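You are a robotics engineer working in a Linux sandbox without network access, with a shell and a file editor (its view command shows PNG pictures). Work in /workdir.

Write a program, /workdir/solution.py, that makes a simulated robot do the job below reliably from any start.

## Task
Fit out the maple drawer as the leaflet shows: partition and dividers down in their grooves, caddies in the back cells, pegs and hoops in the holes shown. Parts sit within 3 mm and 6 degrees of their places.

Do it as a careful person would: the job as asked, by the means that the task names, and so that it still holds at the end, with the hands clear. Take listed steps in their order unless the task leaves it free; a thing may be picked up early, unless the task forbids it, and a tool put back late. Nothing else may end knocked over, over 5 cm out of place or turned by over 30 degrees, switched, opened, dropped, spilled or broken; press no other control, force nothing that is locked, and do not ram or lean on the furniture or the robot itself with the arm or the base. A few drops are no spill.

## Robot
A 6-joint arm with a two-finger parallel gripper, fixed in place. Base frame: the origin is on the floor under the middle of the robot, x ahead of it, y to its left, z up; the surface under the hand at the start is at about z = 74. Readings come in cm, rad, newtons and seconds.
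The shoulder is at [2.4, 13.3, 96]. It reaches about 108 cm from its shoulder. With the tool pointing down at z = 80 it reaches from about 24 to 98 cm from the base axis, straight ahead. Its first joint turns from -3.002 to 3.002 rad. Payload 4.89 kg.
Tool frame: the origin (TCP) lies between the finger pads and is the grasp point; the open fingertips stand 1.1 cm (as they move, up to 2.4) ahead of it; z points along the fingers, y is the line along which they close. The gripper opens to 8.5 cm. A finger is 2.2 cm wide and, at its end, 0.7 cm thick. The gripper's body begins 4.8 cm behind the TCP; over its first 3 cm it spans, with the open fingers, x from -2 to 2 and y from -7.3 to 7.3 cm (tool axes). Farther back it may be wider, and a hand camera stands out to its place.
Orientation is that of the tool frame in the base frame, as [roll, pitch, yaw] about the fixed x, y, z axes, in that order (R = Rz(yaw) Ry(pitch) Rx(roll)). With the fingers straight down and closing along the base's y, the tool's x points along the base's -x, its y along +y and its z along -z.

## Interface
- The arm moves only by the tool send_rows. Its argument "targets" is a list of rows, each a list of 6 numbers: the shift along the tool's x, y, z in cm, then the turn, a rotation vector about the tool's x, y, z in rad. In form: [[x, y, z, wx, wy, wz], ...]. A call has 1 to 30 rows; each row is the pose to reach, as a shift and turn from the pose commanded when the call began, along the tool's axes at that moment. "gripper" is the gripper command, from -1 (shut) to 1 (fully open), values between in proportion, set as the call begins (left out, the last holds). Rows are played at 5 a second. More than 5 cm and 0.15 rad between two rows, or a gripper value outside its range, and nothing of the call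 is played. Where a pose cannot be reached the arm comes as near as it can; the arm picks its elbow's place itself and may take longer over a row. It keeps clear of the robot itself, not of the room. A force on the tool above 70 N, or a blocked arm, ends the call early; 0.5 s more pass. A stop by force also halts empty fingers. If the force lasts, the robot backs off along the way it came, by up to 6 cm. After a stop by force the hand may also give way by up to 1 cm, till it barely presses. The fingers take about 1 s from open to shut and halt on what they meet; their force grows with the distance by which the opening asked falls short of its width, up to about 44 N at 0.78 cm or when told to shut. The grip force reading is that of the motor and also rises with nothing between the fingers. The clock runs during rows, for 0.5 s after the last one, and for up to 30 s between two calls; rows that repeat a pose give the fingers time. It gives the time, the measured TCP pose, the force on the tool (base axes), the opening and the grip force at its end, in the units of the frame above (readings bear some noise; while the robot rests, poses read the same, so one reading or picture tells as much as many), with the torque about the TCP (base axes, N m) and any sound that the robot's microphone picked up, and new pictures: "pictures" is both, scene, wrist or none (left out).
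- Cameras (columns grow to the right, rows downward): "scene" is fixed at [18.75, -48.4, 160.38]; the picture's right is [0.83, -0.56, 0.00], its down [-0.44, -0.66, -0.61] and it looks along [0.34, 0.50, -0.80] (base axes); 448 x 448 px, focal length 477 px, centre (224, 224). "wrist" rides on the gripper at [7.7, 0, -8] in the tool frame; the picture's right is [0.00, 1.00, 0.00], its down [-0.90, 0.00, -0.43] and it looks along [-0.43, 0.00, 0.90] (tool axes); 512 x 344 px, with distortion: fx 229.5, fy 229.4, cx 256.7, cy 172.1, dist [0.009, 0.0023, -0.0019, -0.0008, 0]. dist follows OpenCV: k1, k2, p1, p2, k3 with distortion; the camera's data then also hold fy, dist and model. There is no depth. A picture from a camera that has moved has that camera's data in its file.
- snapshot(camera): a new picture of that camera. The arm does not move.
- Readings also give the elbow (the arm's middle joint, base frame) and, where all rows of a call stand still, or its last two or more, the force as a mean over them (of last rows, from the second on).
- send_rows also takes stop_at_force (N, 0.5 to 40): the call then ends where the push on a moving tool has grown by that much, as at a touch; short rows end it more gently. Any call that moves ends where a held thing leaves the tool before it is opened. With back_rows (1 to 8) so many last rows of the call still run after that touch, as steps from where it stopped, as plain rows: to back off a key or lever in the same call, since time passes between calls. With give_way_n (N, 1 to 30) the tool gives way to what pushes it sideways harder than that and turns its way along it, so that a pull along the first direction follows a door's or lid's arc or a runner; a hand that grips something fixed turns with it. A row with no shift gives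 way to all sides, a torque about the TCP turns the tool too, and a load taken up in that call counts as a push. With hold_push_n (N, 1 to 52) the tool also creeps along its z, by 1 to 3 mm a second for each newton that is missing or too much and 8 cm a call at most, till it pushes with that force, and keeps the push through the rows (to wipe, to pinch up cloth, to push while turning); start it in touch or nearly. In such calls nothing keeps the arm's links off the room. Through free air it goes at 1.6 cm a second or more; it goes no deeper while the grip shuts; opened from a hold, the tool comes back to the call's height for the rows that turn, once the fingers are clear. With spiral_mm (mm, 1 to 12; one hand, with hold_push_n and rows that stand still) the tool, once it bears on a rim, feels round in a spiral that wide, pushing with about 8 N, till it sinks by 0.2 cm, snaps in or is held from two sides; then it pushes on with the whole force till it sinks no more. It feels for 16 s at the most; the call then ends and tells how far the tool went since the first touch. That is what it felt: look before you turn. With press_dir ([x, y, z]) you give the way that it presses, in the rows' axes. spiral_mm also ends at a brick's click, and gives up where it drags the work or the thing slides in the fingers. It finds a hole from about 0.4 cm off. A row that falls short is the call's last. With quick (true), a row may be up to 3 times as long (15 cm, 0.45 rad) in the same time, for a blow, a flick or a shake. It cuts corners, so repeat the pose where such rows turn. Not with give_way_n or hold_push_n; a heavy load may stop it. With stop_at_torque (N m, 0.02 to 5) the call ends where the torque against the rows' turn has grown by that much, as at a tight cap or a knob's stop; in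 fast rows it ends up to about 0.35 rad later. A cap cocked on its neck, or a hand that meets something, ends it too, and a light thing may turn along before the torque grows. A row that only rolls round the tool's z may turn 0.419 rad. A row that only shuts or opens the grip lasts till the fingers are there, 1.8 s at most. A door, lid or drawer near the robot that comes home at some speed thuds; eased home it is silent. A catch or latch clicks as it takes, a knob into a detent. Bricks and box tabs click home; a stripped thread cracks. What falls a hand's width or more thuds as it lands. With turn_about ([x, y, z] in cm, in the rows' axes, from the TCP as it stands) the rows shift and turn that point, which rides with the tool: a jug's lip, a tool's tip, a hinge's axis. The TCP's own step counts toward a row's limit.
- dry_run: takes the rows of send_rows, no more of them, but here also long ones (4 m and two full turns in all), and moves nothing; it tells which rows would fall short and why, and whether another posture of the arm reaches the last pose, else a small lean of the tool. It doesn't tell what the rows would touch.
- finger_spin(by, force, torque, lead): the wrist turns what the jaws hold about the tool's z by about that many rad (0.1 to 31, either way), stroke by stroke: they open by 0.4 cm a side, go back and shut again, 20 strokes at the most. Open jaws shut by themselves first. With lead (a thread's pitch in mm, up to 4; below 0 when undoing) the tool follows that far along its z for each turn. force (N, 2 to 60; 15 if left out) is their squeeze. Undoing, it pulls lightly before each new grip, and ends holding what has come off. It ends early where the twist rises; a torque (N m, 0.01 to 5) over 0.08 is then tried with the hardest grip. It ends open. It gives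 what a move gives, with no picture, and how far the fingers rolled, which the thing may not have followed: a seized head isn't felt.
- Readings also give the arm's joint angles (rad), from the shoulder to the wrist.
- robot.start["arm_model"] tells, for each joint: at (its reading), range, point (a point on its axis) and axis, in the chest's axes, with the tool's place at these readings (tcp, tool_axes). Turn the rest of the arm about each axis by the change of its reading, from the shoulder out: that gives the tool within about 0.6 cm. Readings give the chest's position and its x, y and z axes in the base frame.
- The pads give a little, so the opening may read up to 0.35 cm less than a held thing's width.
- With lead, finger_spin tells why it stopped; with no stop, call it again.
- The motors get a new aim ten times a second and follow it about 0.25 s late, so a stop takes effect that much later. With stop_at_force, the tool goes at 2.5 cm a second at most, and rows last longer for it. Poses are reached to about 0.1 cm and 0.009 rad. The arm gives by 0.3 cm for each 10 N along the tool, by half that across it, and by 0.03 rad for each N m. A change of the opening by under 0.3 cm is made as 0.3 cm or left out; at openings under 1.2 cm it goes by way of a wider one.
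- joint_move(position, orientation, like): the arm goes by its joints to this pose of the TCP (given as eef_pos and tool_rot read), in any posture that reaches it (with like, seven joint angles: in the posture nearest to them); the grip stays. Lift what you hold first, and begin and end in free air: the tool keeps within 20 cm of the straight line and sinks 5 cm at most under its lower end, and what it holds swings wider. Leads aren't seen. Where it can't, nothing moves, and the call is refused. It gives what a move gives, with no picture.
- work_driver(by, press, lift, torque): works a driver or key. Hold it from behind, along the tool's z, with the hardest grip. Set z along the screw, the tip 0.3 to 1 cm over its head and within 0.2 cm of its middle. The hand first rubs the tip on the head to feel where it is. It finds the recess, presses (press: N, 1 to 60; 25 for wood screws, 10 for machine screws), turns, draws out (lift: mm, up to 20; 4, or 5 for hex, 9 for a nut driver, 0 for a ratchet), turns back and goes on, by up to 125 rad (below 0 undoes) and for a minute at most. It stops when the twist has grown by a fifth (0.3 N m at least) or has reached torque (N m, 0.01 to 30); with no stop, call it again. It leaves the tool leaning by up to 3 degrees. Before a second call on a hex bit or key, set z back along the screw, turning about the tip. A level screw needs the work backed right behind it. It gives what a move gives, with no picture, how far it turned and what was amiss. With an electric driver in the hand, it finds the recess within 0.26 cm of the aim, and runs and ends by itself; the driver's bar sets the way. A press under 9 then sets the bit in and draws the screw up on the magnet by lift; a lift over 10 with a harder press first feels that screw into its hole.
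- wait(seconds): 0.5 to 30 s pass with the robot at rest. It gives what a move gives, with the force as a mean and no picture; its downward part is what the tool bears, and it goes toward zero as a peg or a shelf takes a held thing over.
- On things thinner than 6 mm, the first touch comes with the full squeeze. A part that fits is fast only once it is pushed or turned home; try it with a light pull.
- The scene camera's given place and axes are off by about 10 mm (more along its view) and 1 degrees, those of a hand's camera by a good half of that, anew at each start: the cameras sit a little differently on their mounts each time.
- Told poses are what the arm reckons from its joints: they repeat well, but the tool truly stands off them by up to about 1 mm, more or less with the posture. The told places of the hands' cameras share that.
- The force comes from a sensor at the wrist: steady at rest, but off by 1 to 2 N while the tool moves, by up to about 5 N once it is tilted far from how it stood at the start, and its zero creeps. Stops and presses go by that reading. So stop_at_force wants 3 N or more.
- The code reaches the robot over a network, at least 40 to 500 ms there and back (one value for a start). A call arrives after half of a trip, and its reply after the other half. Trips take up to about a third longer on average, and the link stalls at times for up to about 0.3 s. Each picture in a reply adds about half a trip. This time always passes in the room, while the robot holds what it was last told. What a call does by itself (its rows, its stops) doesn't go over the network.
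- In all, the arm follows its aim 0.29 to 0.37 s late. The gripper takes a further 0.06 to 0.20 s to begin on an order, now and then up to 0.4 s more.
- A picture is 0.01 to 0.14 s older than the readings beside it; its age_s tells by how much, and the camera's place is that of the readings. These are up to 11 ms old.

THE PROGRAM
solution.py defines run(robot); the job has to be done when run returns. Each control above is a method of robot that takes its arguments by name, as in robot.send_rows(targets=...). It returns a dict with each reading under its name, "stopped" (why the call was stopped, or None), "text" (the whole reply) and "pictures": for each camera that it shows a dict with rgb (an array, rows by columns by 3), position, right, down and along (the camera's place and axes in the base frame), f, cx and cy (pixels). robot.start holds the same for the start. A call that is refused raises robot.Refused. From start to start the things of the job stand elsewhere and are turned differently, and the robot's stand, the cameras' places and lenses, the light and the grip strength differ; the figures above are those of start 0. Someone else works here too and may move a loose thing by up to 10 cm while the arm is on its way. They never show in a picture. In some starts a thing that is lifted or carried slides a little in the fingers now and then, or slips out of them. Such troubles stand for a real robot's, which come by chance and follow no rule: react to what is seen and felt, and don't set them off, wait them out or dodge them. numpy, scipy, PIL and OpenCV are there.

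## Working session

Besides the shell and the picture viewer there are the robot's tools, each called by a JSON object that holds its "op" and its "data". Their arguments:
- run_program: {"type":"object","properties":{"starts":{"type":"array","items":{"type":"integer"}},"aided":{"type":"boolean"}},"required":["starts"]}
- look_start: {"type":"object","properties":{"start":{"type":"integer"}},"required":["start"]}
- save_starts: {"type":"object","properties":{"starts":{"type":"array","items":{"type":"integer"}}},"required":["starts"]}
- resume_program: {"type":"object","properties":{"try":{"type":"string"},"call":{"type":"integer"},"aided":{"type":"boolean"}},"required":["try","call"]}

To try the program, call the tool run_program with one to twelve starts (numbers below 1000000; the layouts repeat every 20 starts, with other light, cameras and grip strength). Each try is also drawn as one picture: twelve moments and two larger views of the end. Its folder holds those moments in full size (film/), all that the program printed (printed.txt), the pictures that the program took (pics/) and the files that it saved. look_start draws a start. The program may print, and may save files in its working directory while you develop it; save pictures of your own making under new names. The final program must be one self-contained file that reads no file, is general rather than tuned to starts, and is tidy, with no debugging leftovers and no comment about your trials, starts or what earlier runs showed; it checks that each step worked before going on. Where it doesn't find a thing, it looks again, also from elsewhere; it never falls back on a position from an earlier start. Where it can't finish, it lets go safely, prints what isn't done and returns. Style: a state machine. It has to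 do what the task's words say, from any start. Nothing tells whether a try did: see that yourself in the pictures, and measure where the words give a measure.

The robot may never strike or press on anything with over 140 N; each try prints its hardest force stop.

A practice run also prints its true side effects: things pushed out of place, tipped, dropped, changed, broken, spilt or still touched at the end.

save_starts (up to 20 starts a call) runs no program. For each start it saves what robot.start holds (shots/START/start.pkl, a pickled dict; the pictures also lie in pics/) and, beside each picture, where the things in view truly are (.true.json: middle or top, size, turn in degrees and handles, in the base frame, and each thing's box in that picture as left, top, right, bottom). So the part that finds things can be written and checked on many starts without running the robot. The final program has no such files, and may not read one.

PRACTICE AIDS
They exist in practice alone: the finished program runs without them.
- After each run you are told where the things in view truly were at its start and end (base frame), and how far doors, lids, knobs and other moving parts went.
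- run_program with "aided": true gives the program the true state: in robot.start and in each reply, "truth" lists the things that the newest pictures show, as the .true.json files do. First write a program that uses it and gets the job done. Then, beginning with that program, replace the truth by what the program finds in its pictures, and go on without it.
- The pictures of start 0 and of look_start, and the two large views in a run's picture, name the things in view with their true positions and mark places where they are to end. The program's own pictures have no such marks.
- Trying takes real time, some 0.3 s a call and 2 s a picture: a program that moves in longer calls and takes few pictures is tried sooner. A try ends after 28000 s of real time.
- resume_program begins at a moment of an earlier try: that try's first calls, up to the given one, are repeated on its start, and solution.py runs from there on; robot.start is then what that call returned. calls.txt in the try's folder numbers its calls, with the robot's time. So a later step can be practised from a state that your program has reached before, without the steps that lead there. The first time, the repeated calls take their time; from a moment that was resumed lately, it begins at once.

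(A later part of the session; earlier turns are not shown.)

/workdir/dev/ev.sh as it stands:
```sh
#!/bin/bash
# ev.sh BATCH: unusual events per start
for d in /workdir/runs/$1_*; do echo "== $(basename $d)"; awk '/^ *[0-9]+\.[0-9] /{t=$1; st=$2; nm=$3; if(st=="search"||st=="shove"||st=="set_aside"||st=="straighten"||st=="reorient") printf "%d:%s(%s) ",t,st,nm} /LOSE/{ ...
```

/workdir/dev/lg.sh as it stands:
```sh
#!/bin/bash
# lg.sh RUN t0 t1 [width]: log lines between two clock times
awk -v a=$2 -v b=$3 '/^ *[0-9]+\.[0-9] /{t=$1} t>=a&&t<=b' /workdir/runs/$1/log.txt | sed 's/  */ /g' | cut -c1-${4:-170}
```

{"op": "run_program", "data": {"starts": [209,210,211,212,213,214,215,216,217,218,219,220]}}

```text
start 209: the program ran to its end; ended at 671 s after 363 calls; force stops 0; side effects: none; picture: runs/029_start209/film.png
truly, at the start (base frame, cm): maple drawer box middle [60.6, 9.6, 78.3], turned -90.0 degrees; grooved partition middle [62.5, 36.1, 77.8], turned 0.0 degrees; long divider middle [62.5, 40.3, 77.6], turned 0.0 degrees; cross divider middle [62.5, 48.7, 77.6], turned 0.0 degrees; long divider middle [62.5, 44.5, 77.6], turned 0.0 degrees; cross divider middle [62.5, 52.9, 77.6], turned 0.0 degrees; plate peg middle [83.7, -7.1, 77.7], turned 104.0 degrees; plate peg middle [63.4, -41.3, 77.7], turned -73.0 degrees; plate peg middle [58.2, -39.3, 77.7], turned -67.0 degrees; plate peg middle [74.0, -38.5, 75.0], turned -179.0 degrees; lid hoop middle [66.0, -24.0, 79.1], turned -90.0 degrees; lid hoop middle [71.0, -24.0, 79.1], turned -90.0 degrees; lid hoop middle [76.0, -24.0, 79.1], turned -90.0 degrees; lift-out caddy middle [50.2, -16.5, 77.7], turned -90.0 degrees; lift-out caddy middle [47.9, -29.5, 77.7], turned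 -61.0 degrees; lift-out caddy middle [49.0, -39.1, 77.7], turned -72.0 degrees
truly, at the end (base frame, cm): maple drawer box middle [60.6, 9.6, 78.3], turned -90.0 degrees; grooved partition middle [62.5, 9.2, 78.2], turned -1.0 degrees; long divider middle [62.5, 16.0, 78.0], turned -1.0 degrees; cross divider middle [67.0, 19.2, 78.0], turned 89.0 degrees; long divider middle [62.6, 22.4, 78.0], turned -1.0 degrees; cross divider middle [58.1, 19.3, 78.0], turned 89.0 degrees; plate peg middle [60.5, 6.0, 79.0], turned 43.0 degrees; plate peg middle [52.5, 6.0, 79.0], turned -164.0 degrees; plate peg middle [60.4, -2.6, 79.0], turned 1.0 degrees; plate peg middle [52.4, -2.5, 79.0], turned 42.0 degrees; lid hoop middle [68.4, -0.5, 79.8], turned -90.0 degrees; lid hoop middle [72.4, -0.6, 79.8], turned -90.0 degrees; lid hoop middle [64.4, -0.5, 79.8], turned -90.0 degrees; lift-out caddy middle [71.2, 12.5, 78.9], turned -91.0 degrees; lift-out caddy middle [71.3, 19.2, 78.9], turned -91.0 degrees; lift-out caddy middle [71.3, 25.7, 78.9], turned -90.0 degrees
All parts sit in their places.

start 210: the program ran to its end; ended at 612 s after 356 calls; force stops 0; side effects: none; picture: runs/029_start210/film.png
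truly, at the start (base frame, cm): maple drawer box middle [56.6, 10.0, 78.3], turned -90.0 degrees; grooved partition middle [57.5, 36.1, 77.8], turned 0.0 degrees; long divider middle [57.5, 40.3, 77.6], turned 0.0 degrees; cross divider middle [57.5, 48.7, 77.6], turned 0.0 degrees; long divider middle [57.5, 44.5, 77.6], turned 0.0 degrees; cross divider middle [57.5, 52.9, 77.6], turned 0.0 degrees; plate peg middle [47.3, -41.3, 77.7], turned -63.0 degrees; plate peg middle [78.5, -1.1, 77.7], turned -115.0 degrees; plate peg middle [80.4, -27.0, 77.7], turned -55.0 degrees; plate peg middle [78.8, -10.2, 77.7], turned 153.0 degrees; lid hoop middle [61.0, -24.0, 79.1], turned -90.0 degrees; lid hoop middle [66.0, -24.0, 79.1], turned -90.0 degrees; lid hoop middle [71.0, -24.0, 79.1], turned -90.0 degrees; lift-out caddy middle [45.2, -16.5, 77.7], turned -90.0 degrees; lift-out caddy middle [42.9, -26.6, 77.7], turned -105.0 degrees; lift-out caddy middle [60.1, -43.9, 77.7], turned -65.0 degrees
truly, at the end (base frame, cm): maple drawer box middle [56.6, 10.0, 78.3], turned -90.0 degrees; grooved partition middle [58.5, 9.6, 78.2], turned 0.0 degrees; long divider middle [58.5, 16.5, 78.0], turned 0.0 degrees; cross divider middle [62.9, 19.7, 78.0], turned 90.0 degrees; long divider middle [58.5, 22.9, 78.0], turned 0.0 degrees; cross divider middle [54.1, 19.7, 78.0], turned 90.0 degrees; plate peg middle [48.5, -2.2, 79.0], turned -31.0 degrees; plate peg middle [56.5, 6.4, 79.0], turned -165.0 degrees; plate peg middle [48.5, 6.4, 79.0], turned -37.0 degrees; plate peg middle [56.5, -2.2, 79.0], turned -150.0 degrees; lid hoop middle [64.5, 0.0, 79.8], turned -90.0 degrees; lid hoop middle [68.5, 0.0, 79.8], turned -90.0 degrees; lid hoop middle [60.5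, 0.0, 79.8], turned -90.0 degrees; lift-out caddy middle [67.1, 13.1, 78.9], turned -90.0 degrees; lift-out caddy middle [67.2, 19.7, 78.9], turned -90.0 degrees; lift-out caddy middle [67.1, 26.2, 78.9], turned -90.0 degrees
All parts sit in their places.

start 211: the program ran to its end; ended at 699 s after 334 calls; force stops 0; side effects: none; picture: runs/029_start211/film.png
truly, at the start (base frame, cm): maple drawer box middle [60.8, 4.7, 78.3], turned -90.0 degrees; grooved partition middle [62.5, 31.1, 77.8], turned 0.0 degrees; long divider middle [62.5, 35.3, 77.6], turned 0.0 degrees; cross divider middle [62.5, 43.7, 77.6], turned 0.0 degrees; long divider middle [62.5, 39.5, 77.6], turned 0.0 degrees; cross divider middle [62.5, 47.9, 77.6], turned 0.0 degrees; plate peg middle [53.3, -48.0, 77.7], turned -179.0 degrees; plate peg middle [91.6, -27.0, 77.7], turned 52.0 degrees; plate peg middle [56.4, -43.4, 77.7], turned 103.0 degrees; plate peg middle [70.9, -44.2, 77.7], turned 106.0 degrees; lid hoop middle [66.0, -29.0, 79.1], turned -90.0 degrees; lid hoop middle [71.0, -29.0, 79.1], turned -90.0 degrees; lid hoop middle [76.0, -29.0, 79.1], turned -90.0 degrees; lift-out caddy middle [50.0, -22.1, 77.7], turned -81.0 degrees; lift-out caddy middle [48.0, -30.5, 77.7], turned 75.0 degrees; lift-out caddy middle [45.8, -40.2, 77.7], turned 147.0 degrees
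truly, at the end (base frame, cm): maple drawer box middle [60.8, 4.7, 78.3], turned -90.0 degrees; grooved partition middle [62.7, 4.3, 78.2], turned 0.0 degrees; long divider middle [62.8, 11.1, 78.0], turned 0.0 degrees; cross divider middle [67.2, 14.3, 78.0], turned 90.0 degrees; long divider middle [62.8, 17.6, 78.0], turned 0.0 degrees; cross divider middle [58.4, 14.4, 78.0], turned 90.0 degrees; plate peg middle [52.7, -7.4, 79.0], turned -141.0 degrees; plate peg middle [60.7, 1.1, 79.0], turned 7.0 degrees; plate peg middle [60.6, -7.5, 79.0], turned 170.0 degrees; plate peg middle [52.7, 1.2, 79.0], turned 130.0 degrees; lid hoop middle [68.7, -5.4, 79.8], turned -90.0 degrees; lid hoop middle [72.6, -5.4, 79.8], turned -91.0 degrees; lid hoop middle [64.7, -5.3, 79.8], turned -90.0 degrees; lift-out caddy middle [71.4, 7.8, 78.9], turned -90.0 degrees; lift-out caddy middle [71.5, 14.1, 78.9], turned 89.0 degrees; lift-out caddy middle [71.6, 20.8, 78.9], turned 90.0 degrees
All parts sit in their places.

start 212: the program ran to its end; ended at 714 s after 348 calls; force stops 0; side effects: none; picture: runs/029_start212/film.png
truly, at the start (base frame, cm): maple drawer box middle [59.6, 20.6, 78.3], turned -89.0 degrees; grooved partition middle [62.5, 46.1, 77.8], turned 0.0 degrees; long divider middle [62.5, 50.3, 77.6], turned 0.0 degrees; cross divider middle [62.5, 58.7, 77.6], turned 0.0 degrees; long divider middle [62.5, 54.5, 77.6], turned 0.0 degrees; cross divider middle [62.5, 62.9, 77.6], turned 0.0 degrees; plate peg middle [44.8, -5.5, 77.7], turned 86.0 degrees; plate peg middle [84.5, -14.3, 77.7], turned 34.0 degrees; plate peg middle [56.0, -16.0, 77.7], turned -169.0 degrees; plate peg middle [63.0, -28.7, 77.7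], turned 20.0 degrees; lid hoop middle [66.0, -14.0, 79.1], turned -90.0 degrees; lid hoop middle [71.0, -14.0, 79.1], turned -90.0 degrees; lid hoop middle [76.0, -14.0, 79.1], turned -90.0 degrees; lift-out caddy middle [52.4, -7.4, 77.7], turned -86.0 degrees; lift-out caddy middle [47.2, -21.9, 77.7], turned 101.0 degrees; lift-out caddy middle [54.8, -33.4, 77.7], turned -149.0 degrees
truly, at the end (base frame, cm): maple drawer box middle [59.6, 20.6, 78.3], turned -89.0 degrees; grooved partition middle [61.5, 20.3, 78.2], turned 1.0 degrees; long divider middle [61.4, 27.1, 78.0], turned 1.0 degrees; cross divider middle [65.7, 30.4, 78.0], turned 91.0 degrees; long divider middle [61.2, 33.5, 78.0], turned 1.0 degrees; cross divider middle [56.9, 30.2, 78.0], turned 91.0 degrees; plate peg middle [59.6, 17.0, 79.0], turned 62.0 degrees; plate peg middle [51.6, 16.9, 79.0], turned 35.0 degrees; plate peg middle [59.8, 8.5, 79.0], turned -105.0 degrees; plate peg middle [51.8, 8.3, 79.0], turned 57.0 degrees; lid hoop middle [67.8, 10.8, 79.8], turned -89.0 degrees; lid hoop middle [71.7, 10.8, 79.8], turned -89.0 degrees; lid hoop middle [63.8, 10.7, 79.8], turned -89.0 degrees; lift-out caddy middle [70.1, 24.0, 78.9], turned -89.0 degrees; lift-out caddy middle [70.0, 30.4, 78.9], turned 91.0 degrees; lift-out caddy middle [69.9, 36.9, 78.9], turned -89.0 degrees
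All parts sit in their places.

start 213: the program ran to its end; ended at 655 s after 326 calls; force stops 0; side effects: none; picture: runs/029_start213/film.png
truly, at the start (base frame, cm): maple drawer box middle [64.7, 10.1, 78.3], turned -92.0 degrees; grooved partition middle [67.5, 36.1, 77.8], turned 0.0 degrees; long divider middle [67.5, 40.3, 77.6], turned 0.0 degrees; cross divider middle [67.5, 48.7, 77.6], turned 0.0 degrees; long divider middle [67.5, 44.5, 77.6], turned 0.0 degrees; cross divider middle [67.5, 52.9, 77.6], turned 0.0 degrees; plate peg middle [52.4, -34.0, 77.7], turned 161.0 degrees; plate peg middle [57.3, -33.9, 77.7], turned 57.0 degrees; plate peg middle [52.1, -38.8, 77.7], turned 133.0 degrees; plate peg middle [61.4, -43.1, 77.7], turned 38.0 degrees; lid hoop middle [71.0, -24.0, 79.1], turned -90.0 degrees; lid hoop middle [76.0, -24.0, 79.1], turned -90.0 degrees; lid hoop middle [81.0, -24.0, 79.1], turned -90.0 degrees; lift-out caddy middle [55.0, -17.5, 77.7], turned -95.0 degrees; lift-out caddy middle [55.2, -24.8, 77.7], turned -90.0 degrees; lift-out caddy middle [86.8, -38.2, 77.7], turned 138.0 degrees
truly, at the end (base frame, cm): maple drawer box middle [64.7, 10.1, 78.3], turned -92.0 degrees; grooved partition middle [66.6, 9.6, 78.2], turned -2.0 degrees; long divider middle [66.9, 16.4, 78.0], turned -2.0 degrees; cross divider middle [71.4, 19.4, 78.0], turned 88.0 degrees; long divider middle [67.2, 22.8, 78.0], turned -2.0 degrees; cross divider middle [62.6, 19.8, 78.0], turned 88.0 degrees; plate peg middle [64.1, -2.2, 79.0], turned -135.0 degrees; plate peg middle [64.5, 6.5, 79.0], turned -12.0 degrees; plate peg middle [56.5, 6.8, 79.0], turned 172.0 degrees; plate peg middle [56.1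, -1.8, 79.0], turned 66.0 degrees; lid hoop middle [72.2, -0.3, 79.8], turned -92.0 degrees; lid hoop middle [76.2, -0.4, 79.8], turned -92.0 degrees; lid hoop middle [68.2, -0.1, 79.8], turned -93.0 degrees; lift-out caddy middle [75.4, 12.7, 78.9], turned -92.0 degrees; lift-out caddy middle [75.7, 19.2, 78.9], turned -92.0 degrees; lift-out caddy middle [76.0, 25.8, 78.9], turned 88.0 degrees
All parts sit in their places.

start 214: the program ran to its end; ended at 602 s after 346 calls; force stops 0; side effects: none; picture: runs/029_start214/film.png
truly, at the start (base frame, cm): maple drawer box middle [61.5, 14.7, 78.3], turned -87.0 degrees; grooved partition middle [67.5, 41.1, 77.8], turned 0.0 degrees; long divider middle [67.5, 45.3, 77.6], turned 0.0 degrees; cross divider middle [67.5, 53.7, 77.6], turned 0.0 degrees; long divider middle [67.5, 49.5, 77.6], turned 0.0 degrees; cross divider middle [67.5, 57.9, 77.6], turned 0.0 degrees; plate peg middle [49.8, -20.5, 77.7], turned -124.0 degrees; plate peg middle [57.6, -19.7, 77.7], turned 123.0 degrees; plate peg middle [58.8, -15.3, 77.7], turned 83.0 degrees; plate peg middle [54.8, -14.9, 77.7], turned -41.0 degrees; lid hoop middle [71.0, -19.0, 79.1], turned -90.0 degrees; lid hoop middle [76.0, -19.0, 79.1], turned -90.0 degrees; lid hoop middle [81.0, -19.0, 79.1], turned -90.0 degrees; lift-out caddy middle [53.5, -40.0, 77.7], turned -151.0 degrees; lift-out caddy middle [64.2, -36.2, 77.7], turned 33.0 degrees; lift-out caddy middle [53.3, -27.8, 77.7], turned 0.0 degrees
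truly, at the end (base frame, cm): maple drawer box middle [61.5, 14.7, 78.3], turned -87.0 degrees; grooved partition middle [63.4, 14.4, 78.2], turned 3.0 degrees; long divider middle [62.9, 27.6, 78.0], turned 3.0 degrees; cross divider middle [67.4, 24.6, 78.0], turned 93.0 degrees; long divider middle [63.2, 21.2, 78.0], turned 3.0 degrees; cross divider middle [58.6, 24.2, 78.0], turned 93.0 degrees; plate peg middle [53.9, 2.2, 79.0], turned -100.0 degrees; plate peg middle [53.5, 10.8, 79.0], turned 146.0 degrees; plate peg middle [61.6, 11.1, 79.0], turned 134.0 degrees; plate peg middle [61.9, 2.5, 79.0], turned -29.0 degrees; lid hoop middle [69.8, 5.0, 79.8], turned -88.0 degrees; lid hoop middle [73.8, 5.2, 79.8], turned -88.0 degrees; lid hoop middle [65.8, 4.8, 79.8], turned -87.0 degrees; lift-out caddy middle [71.4, 31.3, 78.9], turned -87.0 degrees; lift-out caddy middle [71.7, 24.8, 78.9], turned 92.0 degrees; lift-out caddy middle [71.9, 18.4, 78.9], turned -87.0 degrees
All parts sit in their places.

start 215: the program ran to its end; ended at 579 s after 336 calls; force stops 0; side effects: none; picture: runs/029_start215/film.png
truly, at the start (base frame, cm): maple drawer box middle [61.0, 20.1, 78.3], turned -86.0 degrees; grooved partition middle [62.5, 46.1, 77.8], turned 0.0 degrees; long divider middle [62.5, 50.3, 77.6], turned 0.0 degrees; cross divider middle [62.5, 58.7, 77.6], turned 0.0 degrees; long divider middle [62.5, 54.5, 77.6], turned 0.0 degrees; cross divider middle [62.5, 62.9, 77.6], turned 0.0 degrees; plate peg middle [49.4, -28.4, 77.7], turned 84.0 degrees; plate peg middle [82.0, -5.7, 77.7], turned -4.0 degrees; plate peg middle [56.8, -13.4, 77.7], turned 123.0 degrees; plate peg middle [66.7, -27.5, 75.0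], turned 151.0 degrees; lid hoop middle [66.0, -14.0, 79.1], turned -90.0 degrees; lid hoop middle [71.0, -14.0, 79.1], turned -90.0 degrees; lid hoop middle [76.0, -14.0, 79.1], turned -90.0 degrees; lift-out caddy middle [89.9, -6.4, 77.7], turned 15.0 degrees; lift-out caddy middle [46.3, -14.4, 77.7], turned -90.0 degrees; lift-out caddy middle [68.0, -33.2, 77.7], turned -53.0 degrees
truly, at the end (base frame, cm): maple drawer box middle [61.0, 20.1, 78.3], turned -86.0 degrees; grooved partition middle [62.9, 19.8, 78.2], turned 4.0 degrees; long divider middle [62.0, 33.0, 78.0], turned 4.0 degrees; cross divider middle [66.6, 30.1, 78.0], turned 94.0 degrees; long divider middle [62.5, 26.6, 78.0], turned 4.0 degrees; cross divider middle [57.9, 29.5, 78.0], turned 94.0 degrees; plate peg middle [53.2, 15.9, 79.0], turned 109.0 degrees; plate peg middle [61.7, 7.9, 79.0], turned 58.0 degrees; plate peg middle [61.1, 16.4, 79.0], turned 67.0 degrees; plate peg middle [53.7, 7.4, 79.0], turned -157.0 degrees; lid hoop middle [69.5, 10.6, 79.8], turned -86.0 degrees; lid hoop middle [73.5, 10.9, 79.8], turned -86.0 degrees; lid hoop middle [65.6, 10.3, 79.8], turned -86.0 degrees; lift-out caddy middle [71.4, 23.9, 78.9], turned 94.0 degrees; lift-out caddy middle [70.9, 30.3, 78.9], turned -86.0 degrees; lift-out caddy middle [70.4, 36.9, 78.9], turned -86.0 degrees
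All parts sit in their places.

start 216: the program ran to its end; ended at 620 s after 342 calls; force stops 0; side effects: none; picture: runs/029_start216/film.png
truly, at the start (base frame, cm): maple drawer box middle [56.9, 5.0, 78.3], turned -92.0 degrees; grooved partition middle [57.5, 31.1, 77.8], turned 0.0 degrees; long divider middle [57.5, 35.3, 77.6], turned 0.0 degrees; cross divider middle [57.5, 43.7, 77.6], turned 0.0 degrees; long divider middle [57.5, 39.5, 77.6], turned 0.0 degrees; cross divider middle [57.5, 47.9, 77.6], turned 0.0 degrees; plate peg middle [36.7, -10.4, 77.7], turned -41.0 degrees; plate peg middle [84.9, -24.9, 77.7], turned -84.0 degrees; plate peg middle [76.5, 2.4, 77.7], turned -109.0 degrees; plate peg middle [78.8, -19.5, 77.7], turned 5.0 degrees; lid hoop middle [61.0, -29.0, 79.1], turned -90.0 degrees; lid hoop middle [66.0, -29.0, 79.1], turned -90.0 degrees; lid hoop middle [71.0, -29.0, 79.1], turned -90.0 degrees; lift-out caddy middle [44.1, -23.0, 77.7], turned -86.0 degrees; lift-out caddy middle [45.2, -31.8, 77.7], turned 73.0 degrees; lift-out caddy middle [48.5, -41.8, 77.7], turned -118.0 degrees
truly, at the end (base frame, cm): maple drawer box middle [56.9, 5.0, 78.3], turned -92.0 degrees; grooved partition middle [58.8, 4.5, 78.2], turned -2.0 degrees; long divider middle [59.0, 11.3, 78.0], turned -2.0 degrees; cross divider middle [63.5, 14.3, 78.0], turned 88.0 degrees; long divider middle [59.3, 17.7, 78.0], turned -2.0 degrees; cross divider middle [54.8, 14.6, 78.0], turned 88.0 degrees; plate peg middle [56.3, -7.2, 79.0], turned 33.0 degrees; plate peg middle [48.3, -6.9, 79.0], turned -56.0 degrees; plate peg middle [56.7, 1.4, 79.0], turned 175.0 degrees; plate peg middle [48.6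, 1.7, 79.0], turned 11.0 degrees; lid hoop middle [64.4, -5.4, 79.8], turned -92.0 degrees; lid hoop middle [68.4, -5.5, 79.8], turned -92.0 degrees; lid hoop middle [60.4, -5.2, 79.8], turned -92.0 degrees; lift-out caddy middle [67.6, 7.7, 78.9], turned -92.0 degrees; lift-out caddy middle [67.8, 14.2, 78.9], turned 88.0 degrees; lift-out caddy middle [68.1, 20.7, 78.9], turned -92.0 degrees
All parts sit in their places.

start 217: the program ran to its end; ended at 748 s after 365 calls; force stops 0; side effects: none; picture: runs/029_start217/film.png
truly, at the start (base frame, cm): maple drawer box middle [53.2, 9.9, 78.3], turned -91.0 degrees; grooved partition middle [52.5, 36.1, 77.8], turned 0.0 degrees; long divider middle [52.5, 40.3, 77.6], turned 0.0 degrees; cross divider middle [52.5, 48.7, 77.6], turned 0.0 degrees; long divider middle [52.5, 44.5, 77.6], turned 0.0 degrees; cross divider middle [52.5, 52.9, 77.6], turned 0.0 degrees; plate peg middle [73.8, -23.3, 77.7], turned -75.0 degrees; plate peg middle [36.8, -15.6, 77.7], turned -174.0 degrees; plate peg middle [42.0, -15.1, 77.7], turned 166.0 degrees; plate peg middle [46.8, -18.6, 77.7], turned 38.0 degrees; lid hoop middle [56.0, -24.0, 79.1], turned -90.0 degrees; lid hoop middle [61.0, -24.0, 79.1], turned -90.0 degrees; lid hoop middle [66.0, -24.0, 79.1], turned -90.0 degrees; lift-out caddy middle [38.1, -34.2, 77.7], turned -73.0 degrees; lift-out caddy middle [37.4, -24.7, 77.7], turned -108.0 degrees; lift-out caddy middle [60.9, -41.1, 77.7], turned -124.0 degrees
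truly, at the end (base frame, cm): maple drawer box middle [53.2, 9.9, 78.3], turned -91.0 degrees; grooved partition middle [55.1, 9.4, 78.2], turned -1.0 degrees; long divider middle [55.2, 16.3, 78.0], turned -1.0 degrees; cross divider middle [59.6, 19.4, 78.0], turned 89.0 degrees; long divider middle [55.3, 22.7, 78.0], turned -1.0 degrees; cross divider middle [50.9, 19.5, 78.0], turned 89.0 degrees; plate peg middle [44.9, -2.2, 79.0], turned -54.0 degrees; plate peg middle [45.1, 6.4, 79.0], turned 179.0 degrees; plate peg middle [53.1, 6.3, 79.0], turned 163.0 degrees; plate peg middle [52.9, -2.4, 79.0], turned 56.0 degrees; lid hoop middle [56.9, -0.3, 79.8], turned -91.0 degrees; lid hoop middle [61.0, -0.4, 79.8], turned -91.0 degrees; lid hoop middle [64.9, -0.4, 79.8], turned -91.0 degrees; lift-out caddy middle [64.0, 19.4, 78.9], turned -91.0 degrees; lift-out caddy middle [63.9, 12.7, 78.9], turned -91.0 degrees; lift-out caddy middle [64.2, 25.8, 78.9], turned -91.0 degrees
All parts sit in their places.

start 218: the program ran to its end; ended at 689 s after 355 calls; force stops 0; side effects: none; picture: runs/029_start218/film.png
truly, at the start (base frame, cm): maple drawer box middle [71.6, 5.0, 78.3], turned -90.0 degrees; grooved partition middle [72.5, 31.1, 77.8], turned 0.0 degrees; long divider middle [72.5, 35.3, 77.6], turned 0.0 degrees; cross divider middle [72.5, 43.7, 77.6], turned 0.0 degrees; long divider middle [72.5, 39.5, 77.6], turned 0.0 degrees; cross divider middle [72.5, 47.9, 77.6], turned 0.0 degrees; plate peg middle [91.3, 11.8, 77.7], turned 116.0 degrees; plate peg middle [52.3, -9.7, 77.7], turned -150.0 degrees; plate peg middle [72.8, -45.1, 77.7], turned 149.0 degrees; plate peg middle [54.7, -41.3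, 77.7], turned 134.0 degrees; lid hoop middle [76.0, -29.0, 79.1], turned -90.0 degrees; lid hoop middle [81.0, -29.0, 79.1], turned -90.0 degrees; lid hoop middle [86.0, -29.0, 79.1], turned -90.0 degrees; lift-out caddy middle [59.2, -21.1, 77.7], turned -85.0 degrees; lift-out caddy middle [60.6, -29.9, 77.7], turned -10.0 degrees; lift-out caddy middle [63.5, -42.8, 77.7], turned -78.0 degrees
truly, at the end (base frame, cm): maple drawer box middle [71.6, 5.0, 78.3], turned -90.0 degrees; grooved partition middle [73.4, 4.6, 78.2], turned 0.0 degrees; long divider middle [73.4, 11.5, 78.0], turned 0.0 degrees; cross divider middle [77.8, 14.8, 78.0], turned 90.0 degrees; long divider middle [73.5, 17.9, 78.0], turned 0.0 degrees; cross divider middle [69.1, 14.7, 78.0], turned -90.0 degrees; plate peg middle [71.5, -7.2, 79.0], turned 105.0 degrees; plate peg middle [71.5, 1.4, 79.0], turned -77.0 degrees; plate peg middle [63.5, -7.2, 79.0], turned 172.0 degrees; plate peg middle [63.5, 1.4, 79.0], turned 164.0 degrees; lid hoop middle [79.5, -5.0, 79.8], turned -90.0 degrees; lid hoop middle [83.5, -5.1, 79.8], turned -90.0 degrees; lid hoop middle [75.5, -5.1, 79.8], turned -90.0 degrees; lift-out caddy middle [82.2, 8.1, 78.9], turned -90.0 degrees; lift-out caddy middle [82.3, 14.7, 78.9], turned -90.0 degrees; lift-out caddy middle [82.2, 21.2, 78.9], turned -90.0 degrees
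All parts sit in their places.

start 219: the program ran to its end; ended at 728 s after 340 calls; force stops 0; side effects: none; picture: runs/029_start219/film.png
truly, at the start (base frame, cm): maple drawer box middle [50.5, 10.4, 78.3], turned -90.0 degrees; grooved partition middle [52.5, 36.1, 77.8], turned 0.0 degrees; long divider middle [52.5, 40.3, 77.6], turned 0.0 degrees; cross divider middle [52.5, 48.7, 77.6], turned 0.0 degrees; long divider middle [52.5, 44.5, 77.6], turned 0.0 degrees; cross divider middle [52.5, 52.9, 77.6], turned 0.0 degrees; plate peg middle [72.0, 5.3, 77.7], turned -151.0 degrees; plate peg middle [42.4, -18.6, 77.7], turned 60.0 degrees; plate peg middle [40.0, -24.7, 77.7], turned 149.0 degrees; plate peg middle [34.3, -27.8, 77.7], turned -132.0 degrees; lid hoop middle [56.0, -24.0, 79.1], turned -90.0 degrees; lid hoop middle [61.0, -24.0, 79.1], turned -90.0 degrees; lid hoop middle [66.0, -24.0, 79.1], turned -90.0 degrees; lift-out caddy middle [36.7, -17.0, 77.7], turned 2.0 degrees; lift-out caddy middle [38.8, -34.9, 77.7], turned 93.0 degrees; lift-out caddy middle [58.5, -41.3, 77.7], turned -51.0 degrees
truly, at the end (base frame, cm): maple drawer box middle [50.5, 10.4, 78.3], turned -90.0 degrees; grooved partition middle [52.4, 9.9, 78.2], turned 0.0 degrees; long divider middle [52.4, 16.8, 78.0], turned 0.0 degrees; cross divider middle [56.8, 20.0, 78.0], turned 90.0 degrees; long divider middle [52.4, 23.2, 78.0], turned 0.0 degrees; cross divider middle [48.0, 20.0, 78.0], turned 90.0 degrees; plate peg middle [50.3, 6.7, 79.0], turned 156.0 degrees; plate peg middle [50.3, -1.8, 79.0], turned 126.0 degrees; plate peg middle [42.3, 6.8, 79.0], turned -169.0 degrees; plate peg middle [42.4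, -1.8, 79.0], turned -93.0 degrees; lid hoop middle [58.3, 0.3, 79.8], turned -90.0 degrees; lid hoop middle [62.3, 0.3, 79.8], turned -90.0 degrees; lid hoop middle [54.3, 0.3, 79.8], turned -90.0 degrees; lift-out caddy middle [61.1, 13.4, 78.9], turned 90.0 degrees; lift-out caddy middle [61.0, 20.0, 78.9], turned 90.0 degrees; lift-out caddy middle [61.1, 26.5, 78.9], turned -90.0 degrees
All parts sit in their places.

start 220: the program ran to its end; ended at 748 s after 359 calls; force stops 0; side effects: none; picture: runs/029_start220/film.png
truly, at the start (base frame, cm): maple drawer box middle [51.6, 15.0, 78.3], turned -90.0 degrees; grooved partition middle [52.5, 41.1, 77.8], turned 0.0 degrees; long divider middle [52.5, 45.3, 77.6], turned 0.0 degrees; cross divider middle [52.5, 53.7, 77.6], turned 0.0 degrees; long divider middle [52.5, 49.5, 77.6], turned 0.0 degrees; cross divider middle [52.5, 57.9, 77.6], turned 0.0 degrees; plate peg middle [32.7, 2.1, 77.7], turned -155.0 degrees; plate peg middle [74.6, -26.0, 77.7], turned 91.0 degrees; plate peg middle [69.8, -18.7, 77.7], turned -12.0 degrees; plate peg middle [57.9, -33.3, 75.0], turned -1.0 degrees; lid hoop middle [56.0, -19.0, 79.1], turned -90.0 degrees; lid hoop middle [61.0, -19.0, 79.1], turned -90.0 degrees; lid hoop middle [66.0, -19.0, 79.1], turned -90.0 degrees; lift-out caddy middle [37.9, -11.5, 77.7], turned -95.0 degrees; lift-out caddy middle [41.4, -18.9, 77.7], turned -89.0 degrees; lift-out caddy middle [42.2, -30.1, 77.7], turned -111.0 degrees
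truly, at the end (base frame, cm): maple drawer box middle [51.6, 15.0, 78.3], turned -90.0 degrees; grooved partition middle [53.4, 14.6, 78.2], turned 0.0 degrees; long divider middle [53.4, 21.4, 78.0], turned 0.0 degrees; cross divider middle [57.8, 24.6, 78.0], turned 90.0 degrees; long divider middle [53.5, 27.8, 78.0], turned 0.0 degrees; cross divider middle [49.1, 24.7, 78.0], turned 90.0 degrees; plate peg middle [51.5, 11.4, 79.0], turned -51.0 degrees; plate peg middle [43.5, 2.8, 79.0], turned 125.0 degrees; plate peg middle [51.5, 2.8, 79.0], turned -20.0 degrees; plate peg middle [43.5, 11.4, 79.0], turned -165.0 degrees; lid hoop middle [55.5, 5.0, 79.8], turned -90.0 degrees; lid hoop middle [59.5, 4.9, 79.8], turned -90.0 degrees; lid hoop middle [63.5, 4.9, 79.8], turned -90.0 degrees; lift-out caddy middle [62.1, 18.2, 78.9], turned -90.0 degrees; lift-out caddy middle [62.1, 24.6, 78.9], turned -90.0 degrees; lift-out caddy middle [62.1, 31.1, 78.9], turned -90.0 degrees
All parts sit in their places.
```

```bash
cd /workdir; dev/ev.sh 029; ls runs/029_start209; for d in runs/029_*; do echo -n "$d inserts: "; awk '/^ *[0-9]+\.[0-9] insert/{c[$3" "($4~/^[a-z]/?$4:"")]++} END{for(k in c) printf "%s=%d ",k,c[k]; print ""}' $d/log.txt; done
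```

```text
== 029_start209
[LOSE in grasp] 302:search(caddy) [LOSE in carry slip] 522:search(peg) 
== 029_start210
[LOSE in grasp] 253:search(caddy) 
== 029_start211

== 029_start212
[LOSE in carry slip] 390:search(hoop) 
== 029_start213

== 029_start214
[LOSE in carry slip] 407:search(hoop) 
== 029_start215
228:straighten(cross) 
== 029_start216
[LOSE in grasp] 247:search(caddy) 
== 029_start217
229:straighten(cross) [LOSE in carry slip] 481:search(hoop) 
== 029_start218
[LOSE in carry slip] 241:search(cross) [LOSE in insert] 456:search(hoop) 
== 029_start219
270:straighten(cross) 
== 029_start220

calls.txt
calls0.pks
calls1.pks
film
film.png
log.txt
pics
printed.txt
solution.py
runs/029_start209 inserts: caddy =3 hoop =3 peg =4 partition =1 cross divider=2 long divider=2 
runs/029_start210 inserts: caddy =3 hoop =3 peg =5 partition =1 cross divider=2 long divider=2 
runs/029_start211 inserts: caddy =3 hoop =3 peg =4 partition =1 cross divider=2 long divider=2 
runs/029_start212 inserts: caddy =3 hoop =3 peg =4 partition =1 cross divider=2 long divider=2 
runs/029_start213 inserts: caddy =3 hoop =3 peg =4 partition =1 cross divider=2 long divider=2 
runs/029_start214 inserts: caddy =3 hoop =3 peg =4 partition =1 cross divider=2 long divider=2 
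runs/029_start215 inserts: caddy =3 hoop =3 peg =4 partition =1 cross divider=3 long divider=2 
runs/029_start216 inserts: caddy =3 hoop =3 peg =4 partition =1 cross divider=2 long divider=2 
runs/029_start217 inserts: caddy =3 hoop =3 peg =4 partition =1 cross divider=3 long divider=2 
runs/029_start218 inserts: caddy =3 hoop =3 peg =4 partition =1 cross divider=2 long divider=2 
runs/029_start219 inserts: caddy =3 hoop =3 peg =4 partition =1 cross divider=3 long divider=2 
runs/029_start220 inserts: caddy =3 hoop =4 peg =4 partition =1 cross divider=2 long divider=2 
```

View /workdir/runs/029_start217/film.png

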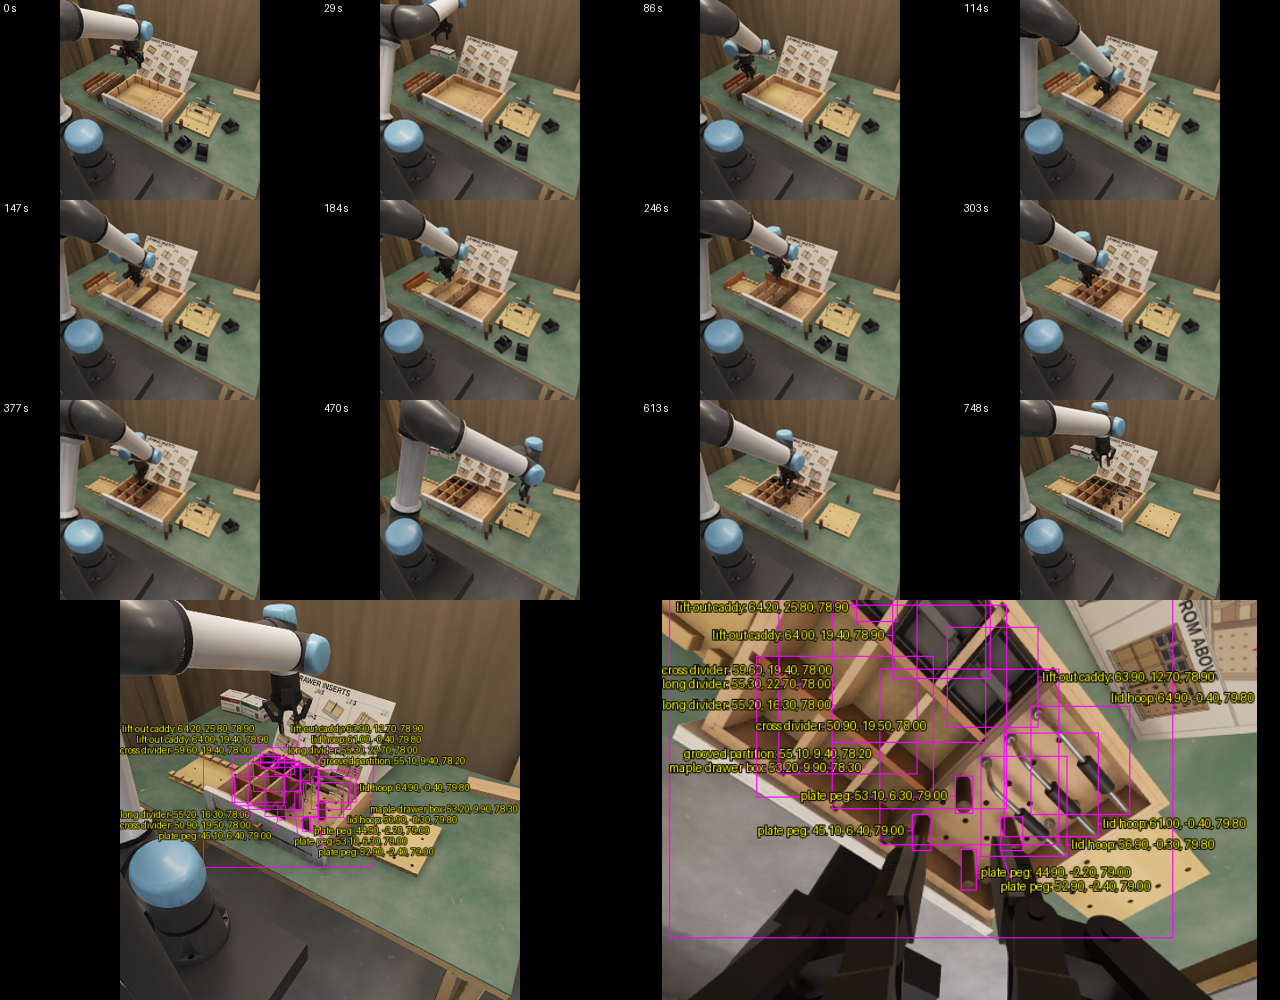

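```bash
cd /workdir; F='drawer edges\|track board\|track leaflet\|  sits \|    or \| or sup'; dev/lg.sh 029_start209 285 345 170 | grep -v "$F"; echo; dev/lg.sh 029_start210 236 290 170 | grep -v "$F"; echo;  dev/lg.sh 029_start216 230 285 170 | grep -v "$F"; echo; dev/lg.sh 029_start218 425 500 170 | grep -v "$F"
```

```text
 286.9 centre caddy [71.33 19.17 83.05] w 1.2
 286.9 release caddy [71.33 19.17 83.05] w 1.2
 sits caddy sup 0.64 col 0.74 [-0.02 -0.02 0. ]
 290.5 choose caddy [71.31 19.22 90.55] w 2.16
 chose 0
 chose 1 [ 48.97 -39.1 77.68] [0. 0. 1.] True
 290.5 approach caddy [71.31 19.22 90.55] w 2.16
 plan cost 0.14 grip [0. 0. 0.38] lean 0.00 open 3.2 roll 0.30
 track caddy sup 0.71 col 0.82 n 326 step [ 0.04 -0.02 -0. ] 0.002 err [0. 0. 0.]
 296.4 grasp caddy [ 48.93 -39.08 88.31] w 3.17
 at pick [-0.01 -0.01 -0.03 -0.49 1.36 0.08] 
 track caddy sup 0.03 col 0.20 n 266 step [-0. -0. 0.] 0.002 err [0. 0. 0.]
 LOSE [ 49.03 -39.11 88.23] None None
 302.9 search caddy [ 49.03 -39.11 88.23] w 3.17
 track hoop sup 0.64 col 0.78 n 494 step [ 0. -0.04 -0.01] 0.001 err [0. 0. 0.]
 track peg sup 0.81 col 0.88 n 305 step [ 0. 0.01 -0.01] 0.001 err [0. 0. 0.]
 pin 0.0 -4.0
 track peg sup 0.82 col 0.86 n 327 step [ 0.03 0.02 -0.01] 0.001 err [0. 0. 0.]
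 pin 0.0 -4.0
 find caddy False 0.67,0.91/0.0
 322.0 choose caddy [ 47.9 -43.41 99.66] w 3.17
 chose 0
 chose 1 [ 45.48 -34.19 77.66] [-0. -0. 1.] True
 322.0 approach caddy [ 47.9 -43.41 99.66] w 3.17
 plan cost 0.39 grip [0. 0. 0.38] lean 0.00 open 3.2 roll 0.33
 track caddy sup 0.72 col 0.87 n 317 step [ 0.01 -0.02 -0. ] 0.002 err [0. 0. 0.]
 332.2 grasp caddy [ 45.46 -34.21 88.24] w 3.17
 at pick [ 0.01 -0. 0.01 -2.19 2.88 -1.64] 
 track caddy sup 0.74 col 0.83 n 267 step [ 0.01 -0.02 -0. ] 0.002 err [0. 0. 0.]
 closed 1.2 step [-0.01 -0. 0.02 -0. 0. 0. ]
 338.8 carry caddy [ 45.5 -34.22 81.78] w 1.2
 344.8 align caddy [71.38 25.56 93.01] w 1.2
 held caddy *0.68 [-0.02 0.03 -0.01 -1.75] 0.68 [ 0. 0.04 -0.06 -2.51] err [0. 0. 0.]
 off [-0.06 0.06 -2.71] [ 1.31 -0.41 -3.79]
 held caddy *0.69 [ 0. -0.03 0. 0.79] 0.69 [ 0. -0.02 0.06 0.14] err [0. 0. 0.]
 off [ 0.02 0.03 -0.1 ] [ 2.52 -0.47 -3.37]

 237.8 centre cross divider [54.12 18.39 80.72] w 0.8
 237.8 release cross divider [54.12 18.39 80.72] w 0.8
 sits cross sup 0.83 col 0.75 [ 0.08 0.01 -0.05]
 241.5 choose cross divider [54.1 18.43 88.23] w 1.78
 chose 0
 chose 1 [ 45.18 -16.39 77.67] [ 0. -0. 1.] True [ 42.89 -26.57 77.66] [-0. 0. 1.] True [ 60.06 -43.79 77.66] [-0. 0. 1.] True
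 241.5 approach caddy [54.1 18.43 88.23] w 1.78
 plan cost 0.31 grip [0. 0. 0.38] lean 0.00 open 3.2 roll -2.29
 track caddy sup 0.73 col 0.92 n 325 step [-0.03 0.01 0. ] 0.002 err [0. 0. 0.]
 246.6 grasp caddy [ 45.21 -16.39 88.33] w 3.18
 at pick [ 0.03 0.02 0.11 -1.25 0.89 4.2 ] 
 track caddy sup 0.07 col 0.24 n 269 step [-0.01 0. -0. ] 0.001 err [0. 0. 0.]
 LOSE [ 45.17 -16.35 88.39] None None
 253.0 search caddy [ 45.17 -16.35 88.39] w 3.18
 track caddy sup 0.65 col 0.86 n 1336 step [0.02 0.07 0.01] 0.002 err [0. 0. 0.]
 track hoop sup 0.73 col 0.97 n 682 step [-0.08 0.03 -0. ] 0.002 err [0. 0. 0.]
 track hoop sup 0.63 col 0.93 n 507 step [-0.06 0.04 0.01] 0.001 err [0. 0. 0.]
 find caddy False 0.65,0.79/0.0
 268.7 choose caddy [ 49.56 -15.82 99.64] w 3.18
 chose 0
 chose 1 [ 46.22 -19.21 77.7 ] [-0. -0. 1.] True [ 42.91 -26.51 77.67] [-0. 0. 1.] True [ 60.06 -43.79 77.66] [-0. 0. 1.] True
 268.7 approach caddy [ 49.56 -15.82 99.64] w 3.18
 plan cost 0.41 grip [0. 0. 0.38] lean 0.00 open 3.2 roll 0.81
 track caddy sup 0.72 col 0.76 n 316 step [ 0.03 -0.09 -0. ] 0.009 err [0. 0. 0.]
 277.6 grasp caddy [ 46.25 -19.19 88.37] w 3.18
 at pick [ 0.02 0.01 0.02 -0.74 -1.62 -1.64] 
 track caddy sup 0.66 col 0.72 n 268 step [ 0.02 -0.02 -0. ] 0.003 err [0. 0. 0.]
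 closed 1.19 step [-0. 0.03 0.02 -0. 0. -0. ]
 284.2 carry caddy [ 46.24 -19.32 81.84] w 1.19
 289.1 align caddy [67.08 13.3 92.81] w 1.19
 held caddy *0.77 [0. 0.01 0. 0.14] 0.76 [-0. 0.02 0.05 -0.66] err [0. 0. 0.]
 off [ 0.05 -0.05 -2.48] [-4.81 -1.59 -3.53]
 held caddy *0.71 [-0.02 -0.04 0. -1.74] 0.66 [ 0. -0.04 0.05 -0.85] err [0. 0. 0.]
 off [ 0.05 -0.05 0.01] [ 2.92 3.6 -3.59]

 232.2 centre cross divider [54.68 13.58 80.77] w 0.82
 232.2 release cross divider [54.68 13.58 80.77] w 0.82
 sits cross sup 0.88 col 0.78 [-0.04 -0.01 -0.02]
 235.9 choose cross divider [54.61 13.62 88.29] w 1.79
 chose 0
 chose 1 [ 44.23 -23.02 77.64] [-0. 0. 1.] True [ 45.35 -31.74 77.65] [-0. -0. 1.] True [ 48.57 -41.77 77.67] [0. 0. 1.] True
 235.9 approach caddy [54.61 13.62 88.29] w 1.79
 plan cost 0.35 grip [0. 0. 0.38] lean 0.00 open 3.2 roll -2.49
 track caddy sup 0.71 col 0.84 n 317 step [-0.04 0.1 0. ] 0.001 err [0. 0. 0.]
 241.3 grasp caddy [ 44.24 -22.98 88.25] w 3.2
 at pick [-0. 0.11 2.01 -1.51 -0.73 -3.66] stopped in row 4: the force on the tool changed by as much a
 track caddy sup 0.22 col 0.46 n 276 step [ 0.01 -0.01 -0. ] 0.005 err [0. 0. 0.]
 LOSE [ 44.25 -22.86 90.22] None None
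 247.7 search caddy [ 44.25 -22.86 90.22] w 3.2
 track caddy sup 0.68 col 0.77 n 900 step [-0.02 0.05 0.02] 0.003 err [0. 0. 0.]
 track caddy sup 0.67 col 0.84 n 1406 step [-0.02 0.02 0.01] 0.003 err [0. 0. 0.]
 track hoop sup 0.67 col 0.92 n 614 step [-0.03 -0. -0.01] 0.001 err [0. 0. 0.]
 track peg sup 0.77 col 0.84 n 333 step [-0.01 -0.02 -0. ] 0.000 err [0. 0. 0.]
 pin 0.0 -1.1
 find caddy False 0.67,0.84/0.0 0.35,0.80/0.0
 263.7 choose caddy [ 48.64 -22.94 99.56] w 3.2
 chose 0
 chose 1 [ 47.02 -24.17 77.67] [ 0. -0. 1.] True [ 45.33 -31.72 77.66] [0. 0. 1.] True [ 48.56 -41.72 77.69] [0. 0. 1.] True
 263.7 approach caddy [ 48.64 -22.94 99.56] w 3.2
 plan cost 0.44 grip [0. 0. 0.38] lean 0.00 open 3.2 roll 0.69
 track caddy sup 0.73 col 0.78 n 315 step [ 0. -0.05 0. ] 0.003 err [0. 0. 0.]
 272.4 grasp caddy [ 47.05 -24.12 88.33] w 3.2
 at pick [ 0.02 0.04 -0.01 0.1 -2.27 -1.1 ] 
 track caddy sup 0.76 col 0.78 n 266 step [-0.03 -0.01 0.01] 0.003 err [0. 0. 0.]
 closed 1.21 step [ 0.01 0.01 -0.02 -0. -0. -0. ]
 279.3 carry caddy [ 46.97 -24.24 81.78] w 1.21
 284.2 align caddy [67.46 7.81 92.77] w 1.21
 held caddy *0.77 [-0. 0.03 -0. 1.16] 0.75 [-0. 0.03 0.01 1.2 ] err [0. 0. 0.]
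 off [ 0.08 -0.09 -2.49] [-2.52 -0.51 -5.59]
 held caddy *0.60 [-0.02 -0.01 -0. -2.1 ] 0.57 [-0. -0.01 0.02 -1.34] err [0. 0. 0.]
 off [ 0. -0.01 -0. ] [-0.43 -0.6 -2.89]

 429.9 centre hoop [83.5 -4.97 84.42] w 1.4
 429.9 release hoop [83.5 -4.97 84.42] w 1.4
 sits hoop sup 0.56 col 0.93 [-0.05 -0.01 -0.03]
 434.1 choose hoop [83.39 -5. 91.93] w 2.4
 chose 0
 chose 1 [ 76.03 -28.95 79. ] [ 0. -0. 1.] True [ 86.09 -28.94 79.01] [-0. 0. 1.] True
 434.1 approach hoop [83.39 -5. 91.93] w 2.4
 plan cost 0.11 grip [0. 0. 1.02] lean 0.00 open 3.4299999999999997 roll 1.00
 track hoop sup 0.62 col 0.97 n 171 step [-0.06 -0.02 -0. ] 0.016 err [0. 0. 0.]
 439.0 grasp hoop [ 76. -28.95 90.22] w 3.4
 at pick [ 0.01 0.02 -0.01 3.84 1.09 0.49] 
 track hoop sup 0.57 col 0.55 n 160 step [ 0.06 -0.04 0. ] 0.024 err [0. 0. 0.]
 closed 1.4 step [-0.03 0.08 -0.01 0. 0. -0.02]
 446.3 carry hoop [ 75.96 -28.96 83.73] w 1.4
 450.7 align hoop [79.5 -4.96 93.01] w 1.4
 held hoop *0.69 [0.01 0.07 0. 1.83] 0.64 [-0. 0.05 0.2 1.64] err [0. 0. 0.]
 off [-0.05 -0. -6.43] [-6.98 0.97 -7.85]
 held hoop *0.56 [ 0. -0.02 -0. 0.53] 0.63 [ 0. -0.02 0.19 0.22] err [0. 0. 0.]
 off [ 0.05 0.03 -0.04] [0.53 5.51 1.75]
 454.4 insert hoop [79.4 -4.99 86.62] w 1.4
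 down 2.15 [ 0.06 -0.05] [0.1 0.1 1.7] [-0.03, 0.04, -0.01] stopped in row 1: the force on the tool changed by
 LOSE [79.46 -5. 86.63] stopped in row 1: the force on the tool changed by as much as was asked; the commanded pose now lies on the row's line, as far along as the tool g
 456.8 search hoop [79.46 -5. 86.63] w 0.0
 sits partition sup 0.74 col 0.74 [-0.04 -0.01 -0.12]
 sits cross sup 0.87 col 0.74 [ 0.07 0.07 -0.09]
 sits caddy sup 0.50 col 0.14 [-0.07 -0.06 -0.06]
 sits hoop sup 0.62 col 0.89 [-0.04 -0.01 -0.01]
 track hoop sup 0.65 col 0.94 n 311 step [-0.01 0.01 0. ] 0.005 err [0. 0. 0.]
 sits cross sup 0.74 col 0.95 [ 0.04 0.03 -0.1 ]
 find hoop False 0.40,0.57/0.0 0.38,0.53/0.0
 find hoop True 0.70,0.85/0.0* 0.69,0.85/0.0* 0.68,0.82/0.0* 0.64,0.84/0.0*
 470.6 choose hoop [ 80.62 -14.01 98.94] w 0.0
 chose 0
 chose 1 [ 86.07 -28.93 79.02] [-0. 0. 1.] True
 470.6 approach hoop [ 80.62 -14.01 98.94] w 0.0
 plan cost 0.34 grip [0. 0. 1.02] lean 0.00 open 3.4299999999999997 roll -2.07
 track hoop sup 0.65 col 0.98 n 172 step [-0.05 0.03 -0. ] 0.007 err [0. 0. 0.]
 490.4 grasp hoop [ 86.15 -28.9 90.24] w 3.4
 at pick [ 0.01 0.03 0.04 -1.1 -2.07 3.95] 
 track hoop sup 0.63 col -0.34 n 151 step [ 0.01 0.01 -0. ] 0.008 err [0. 0. 0.]
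 closed 1.4 step [-0. 0.02 0.04 -0. -0. -0. ]
 498.0 carry hoop [ 86.04 -28.88 83.77] w 1.4
```

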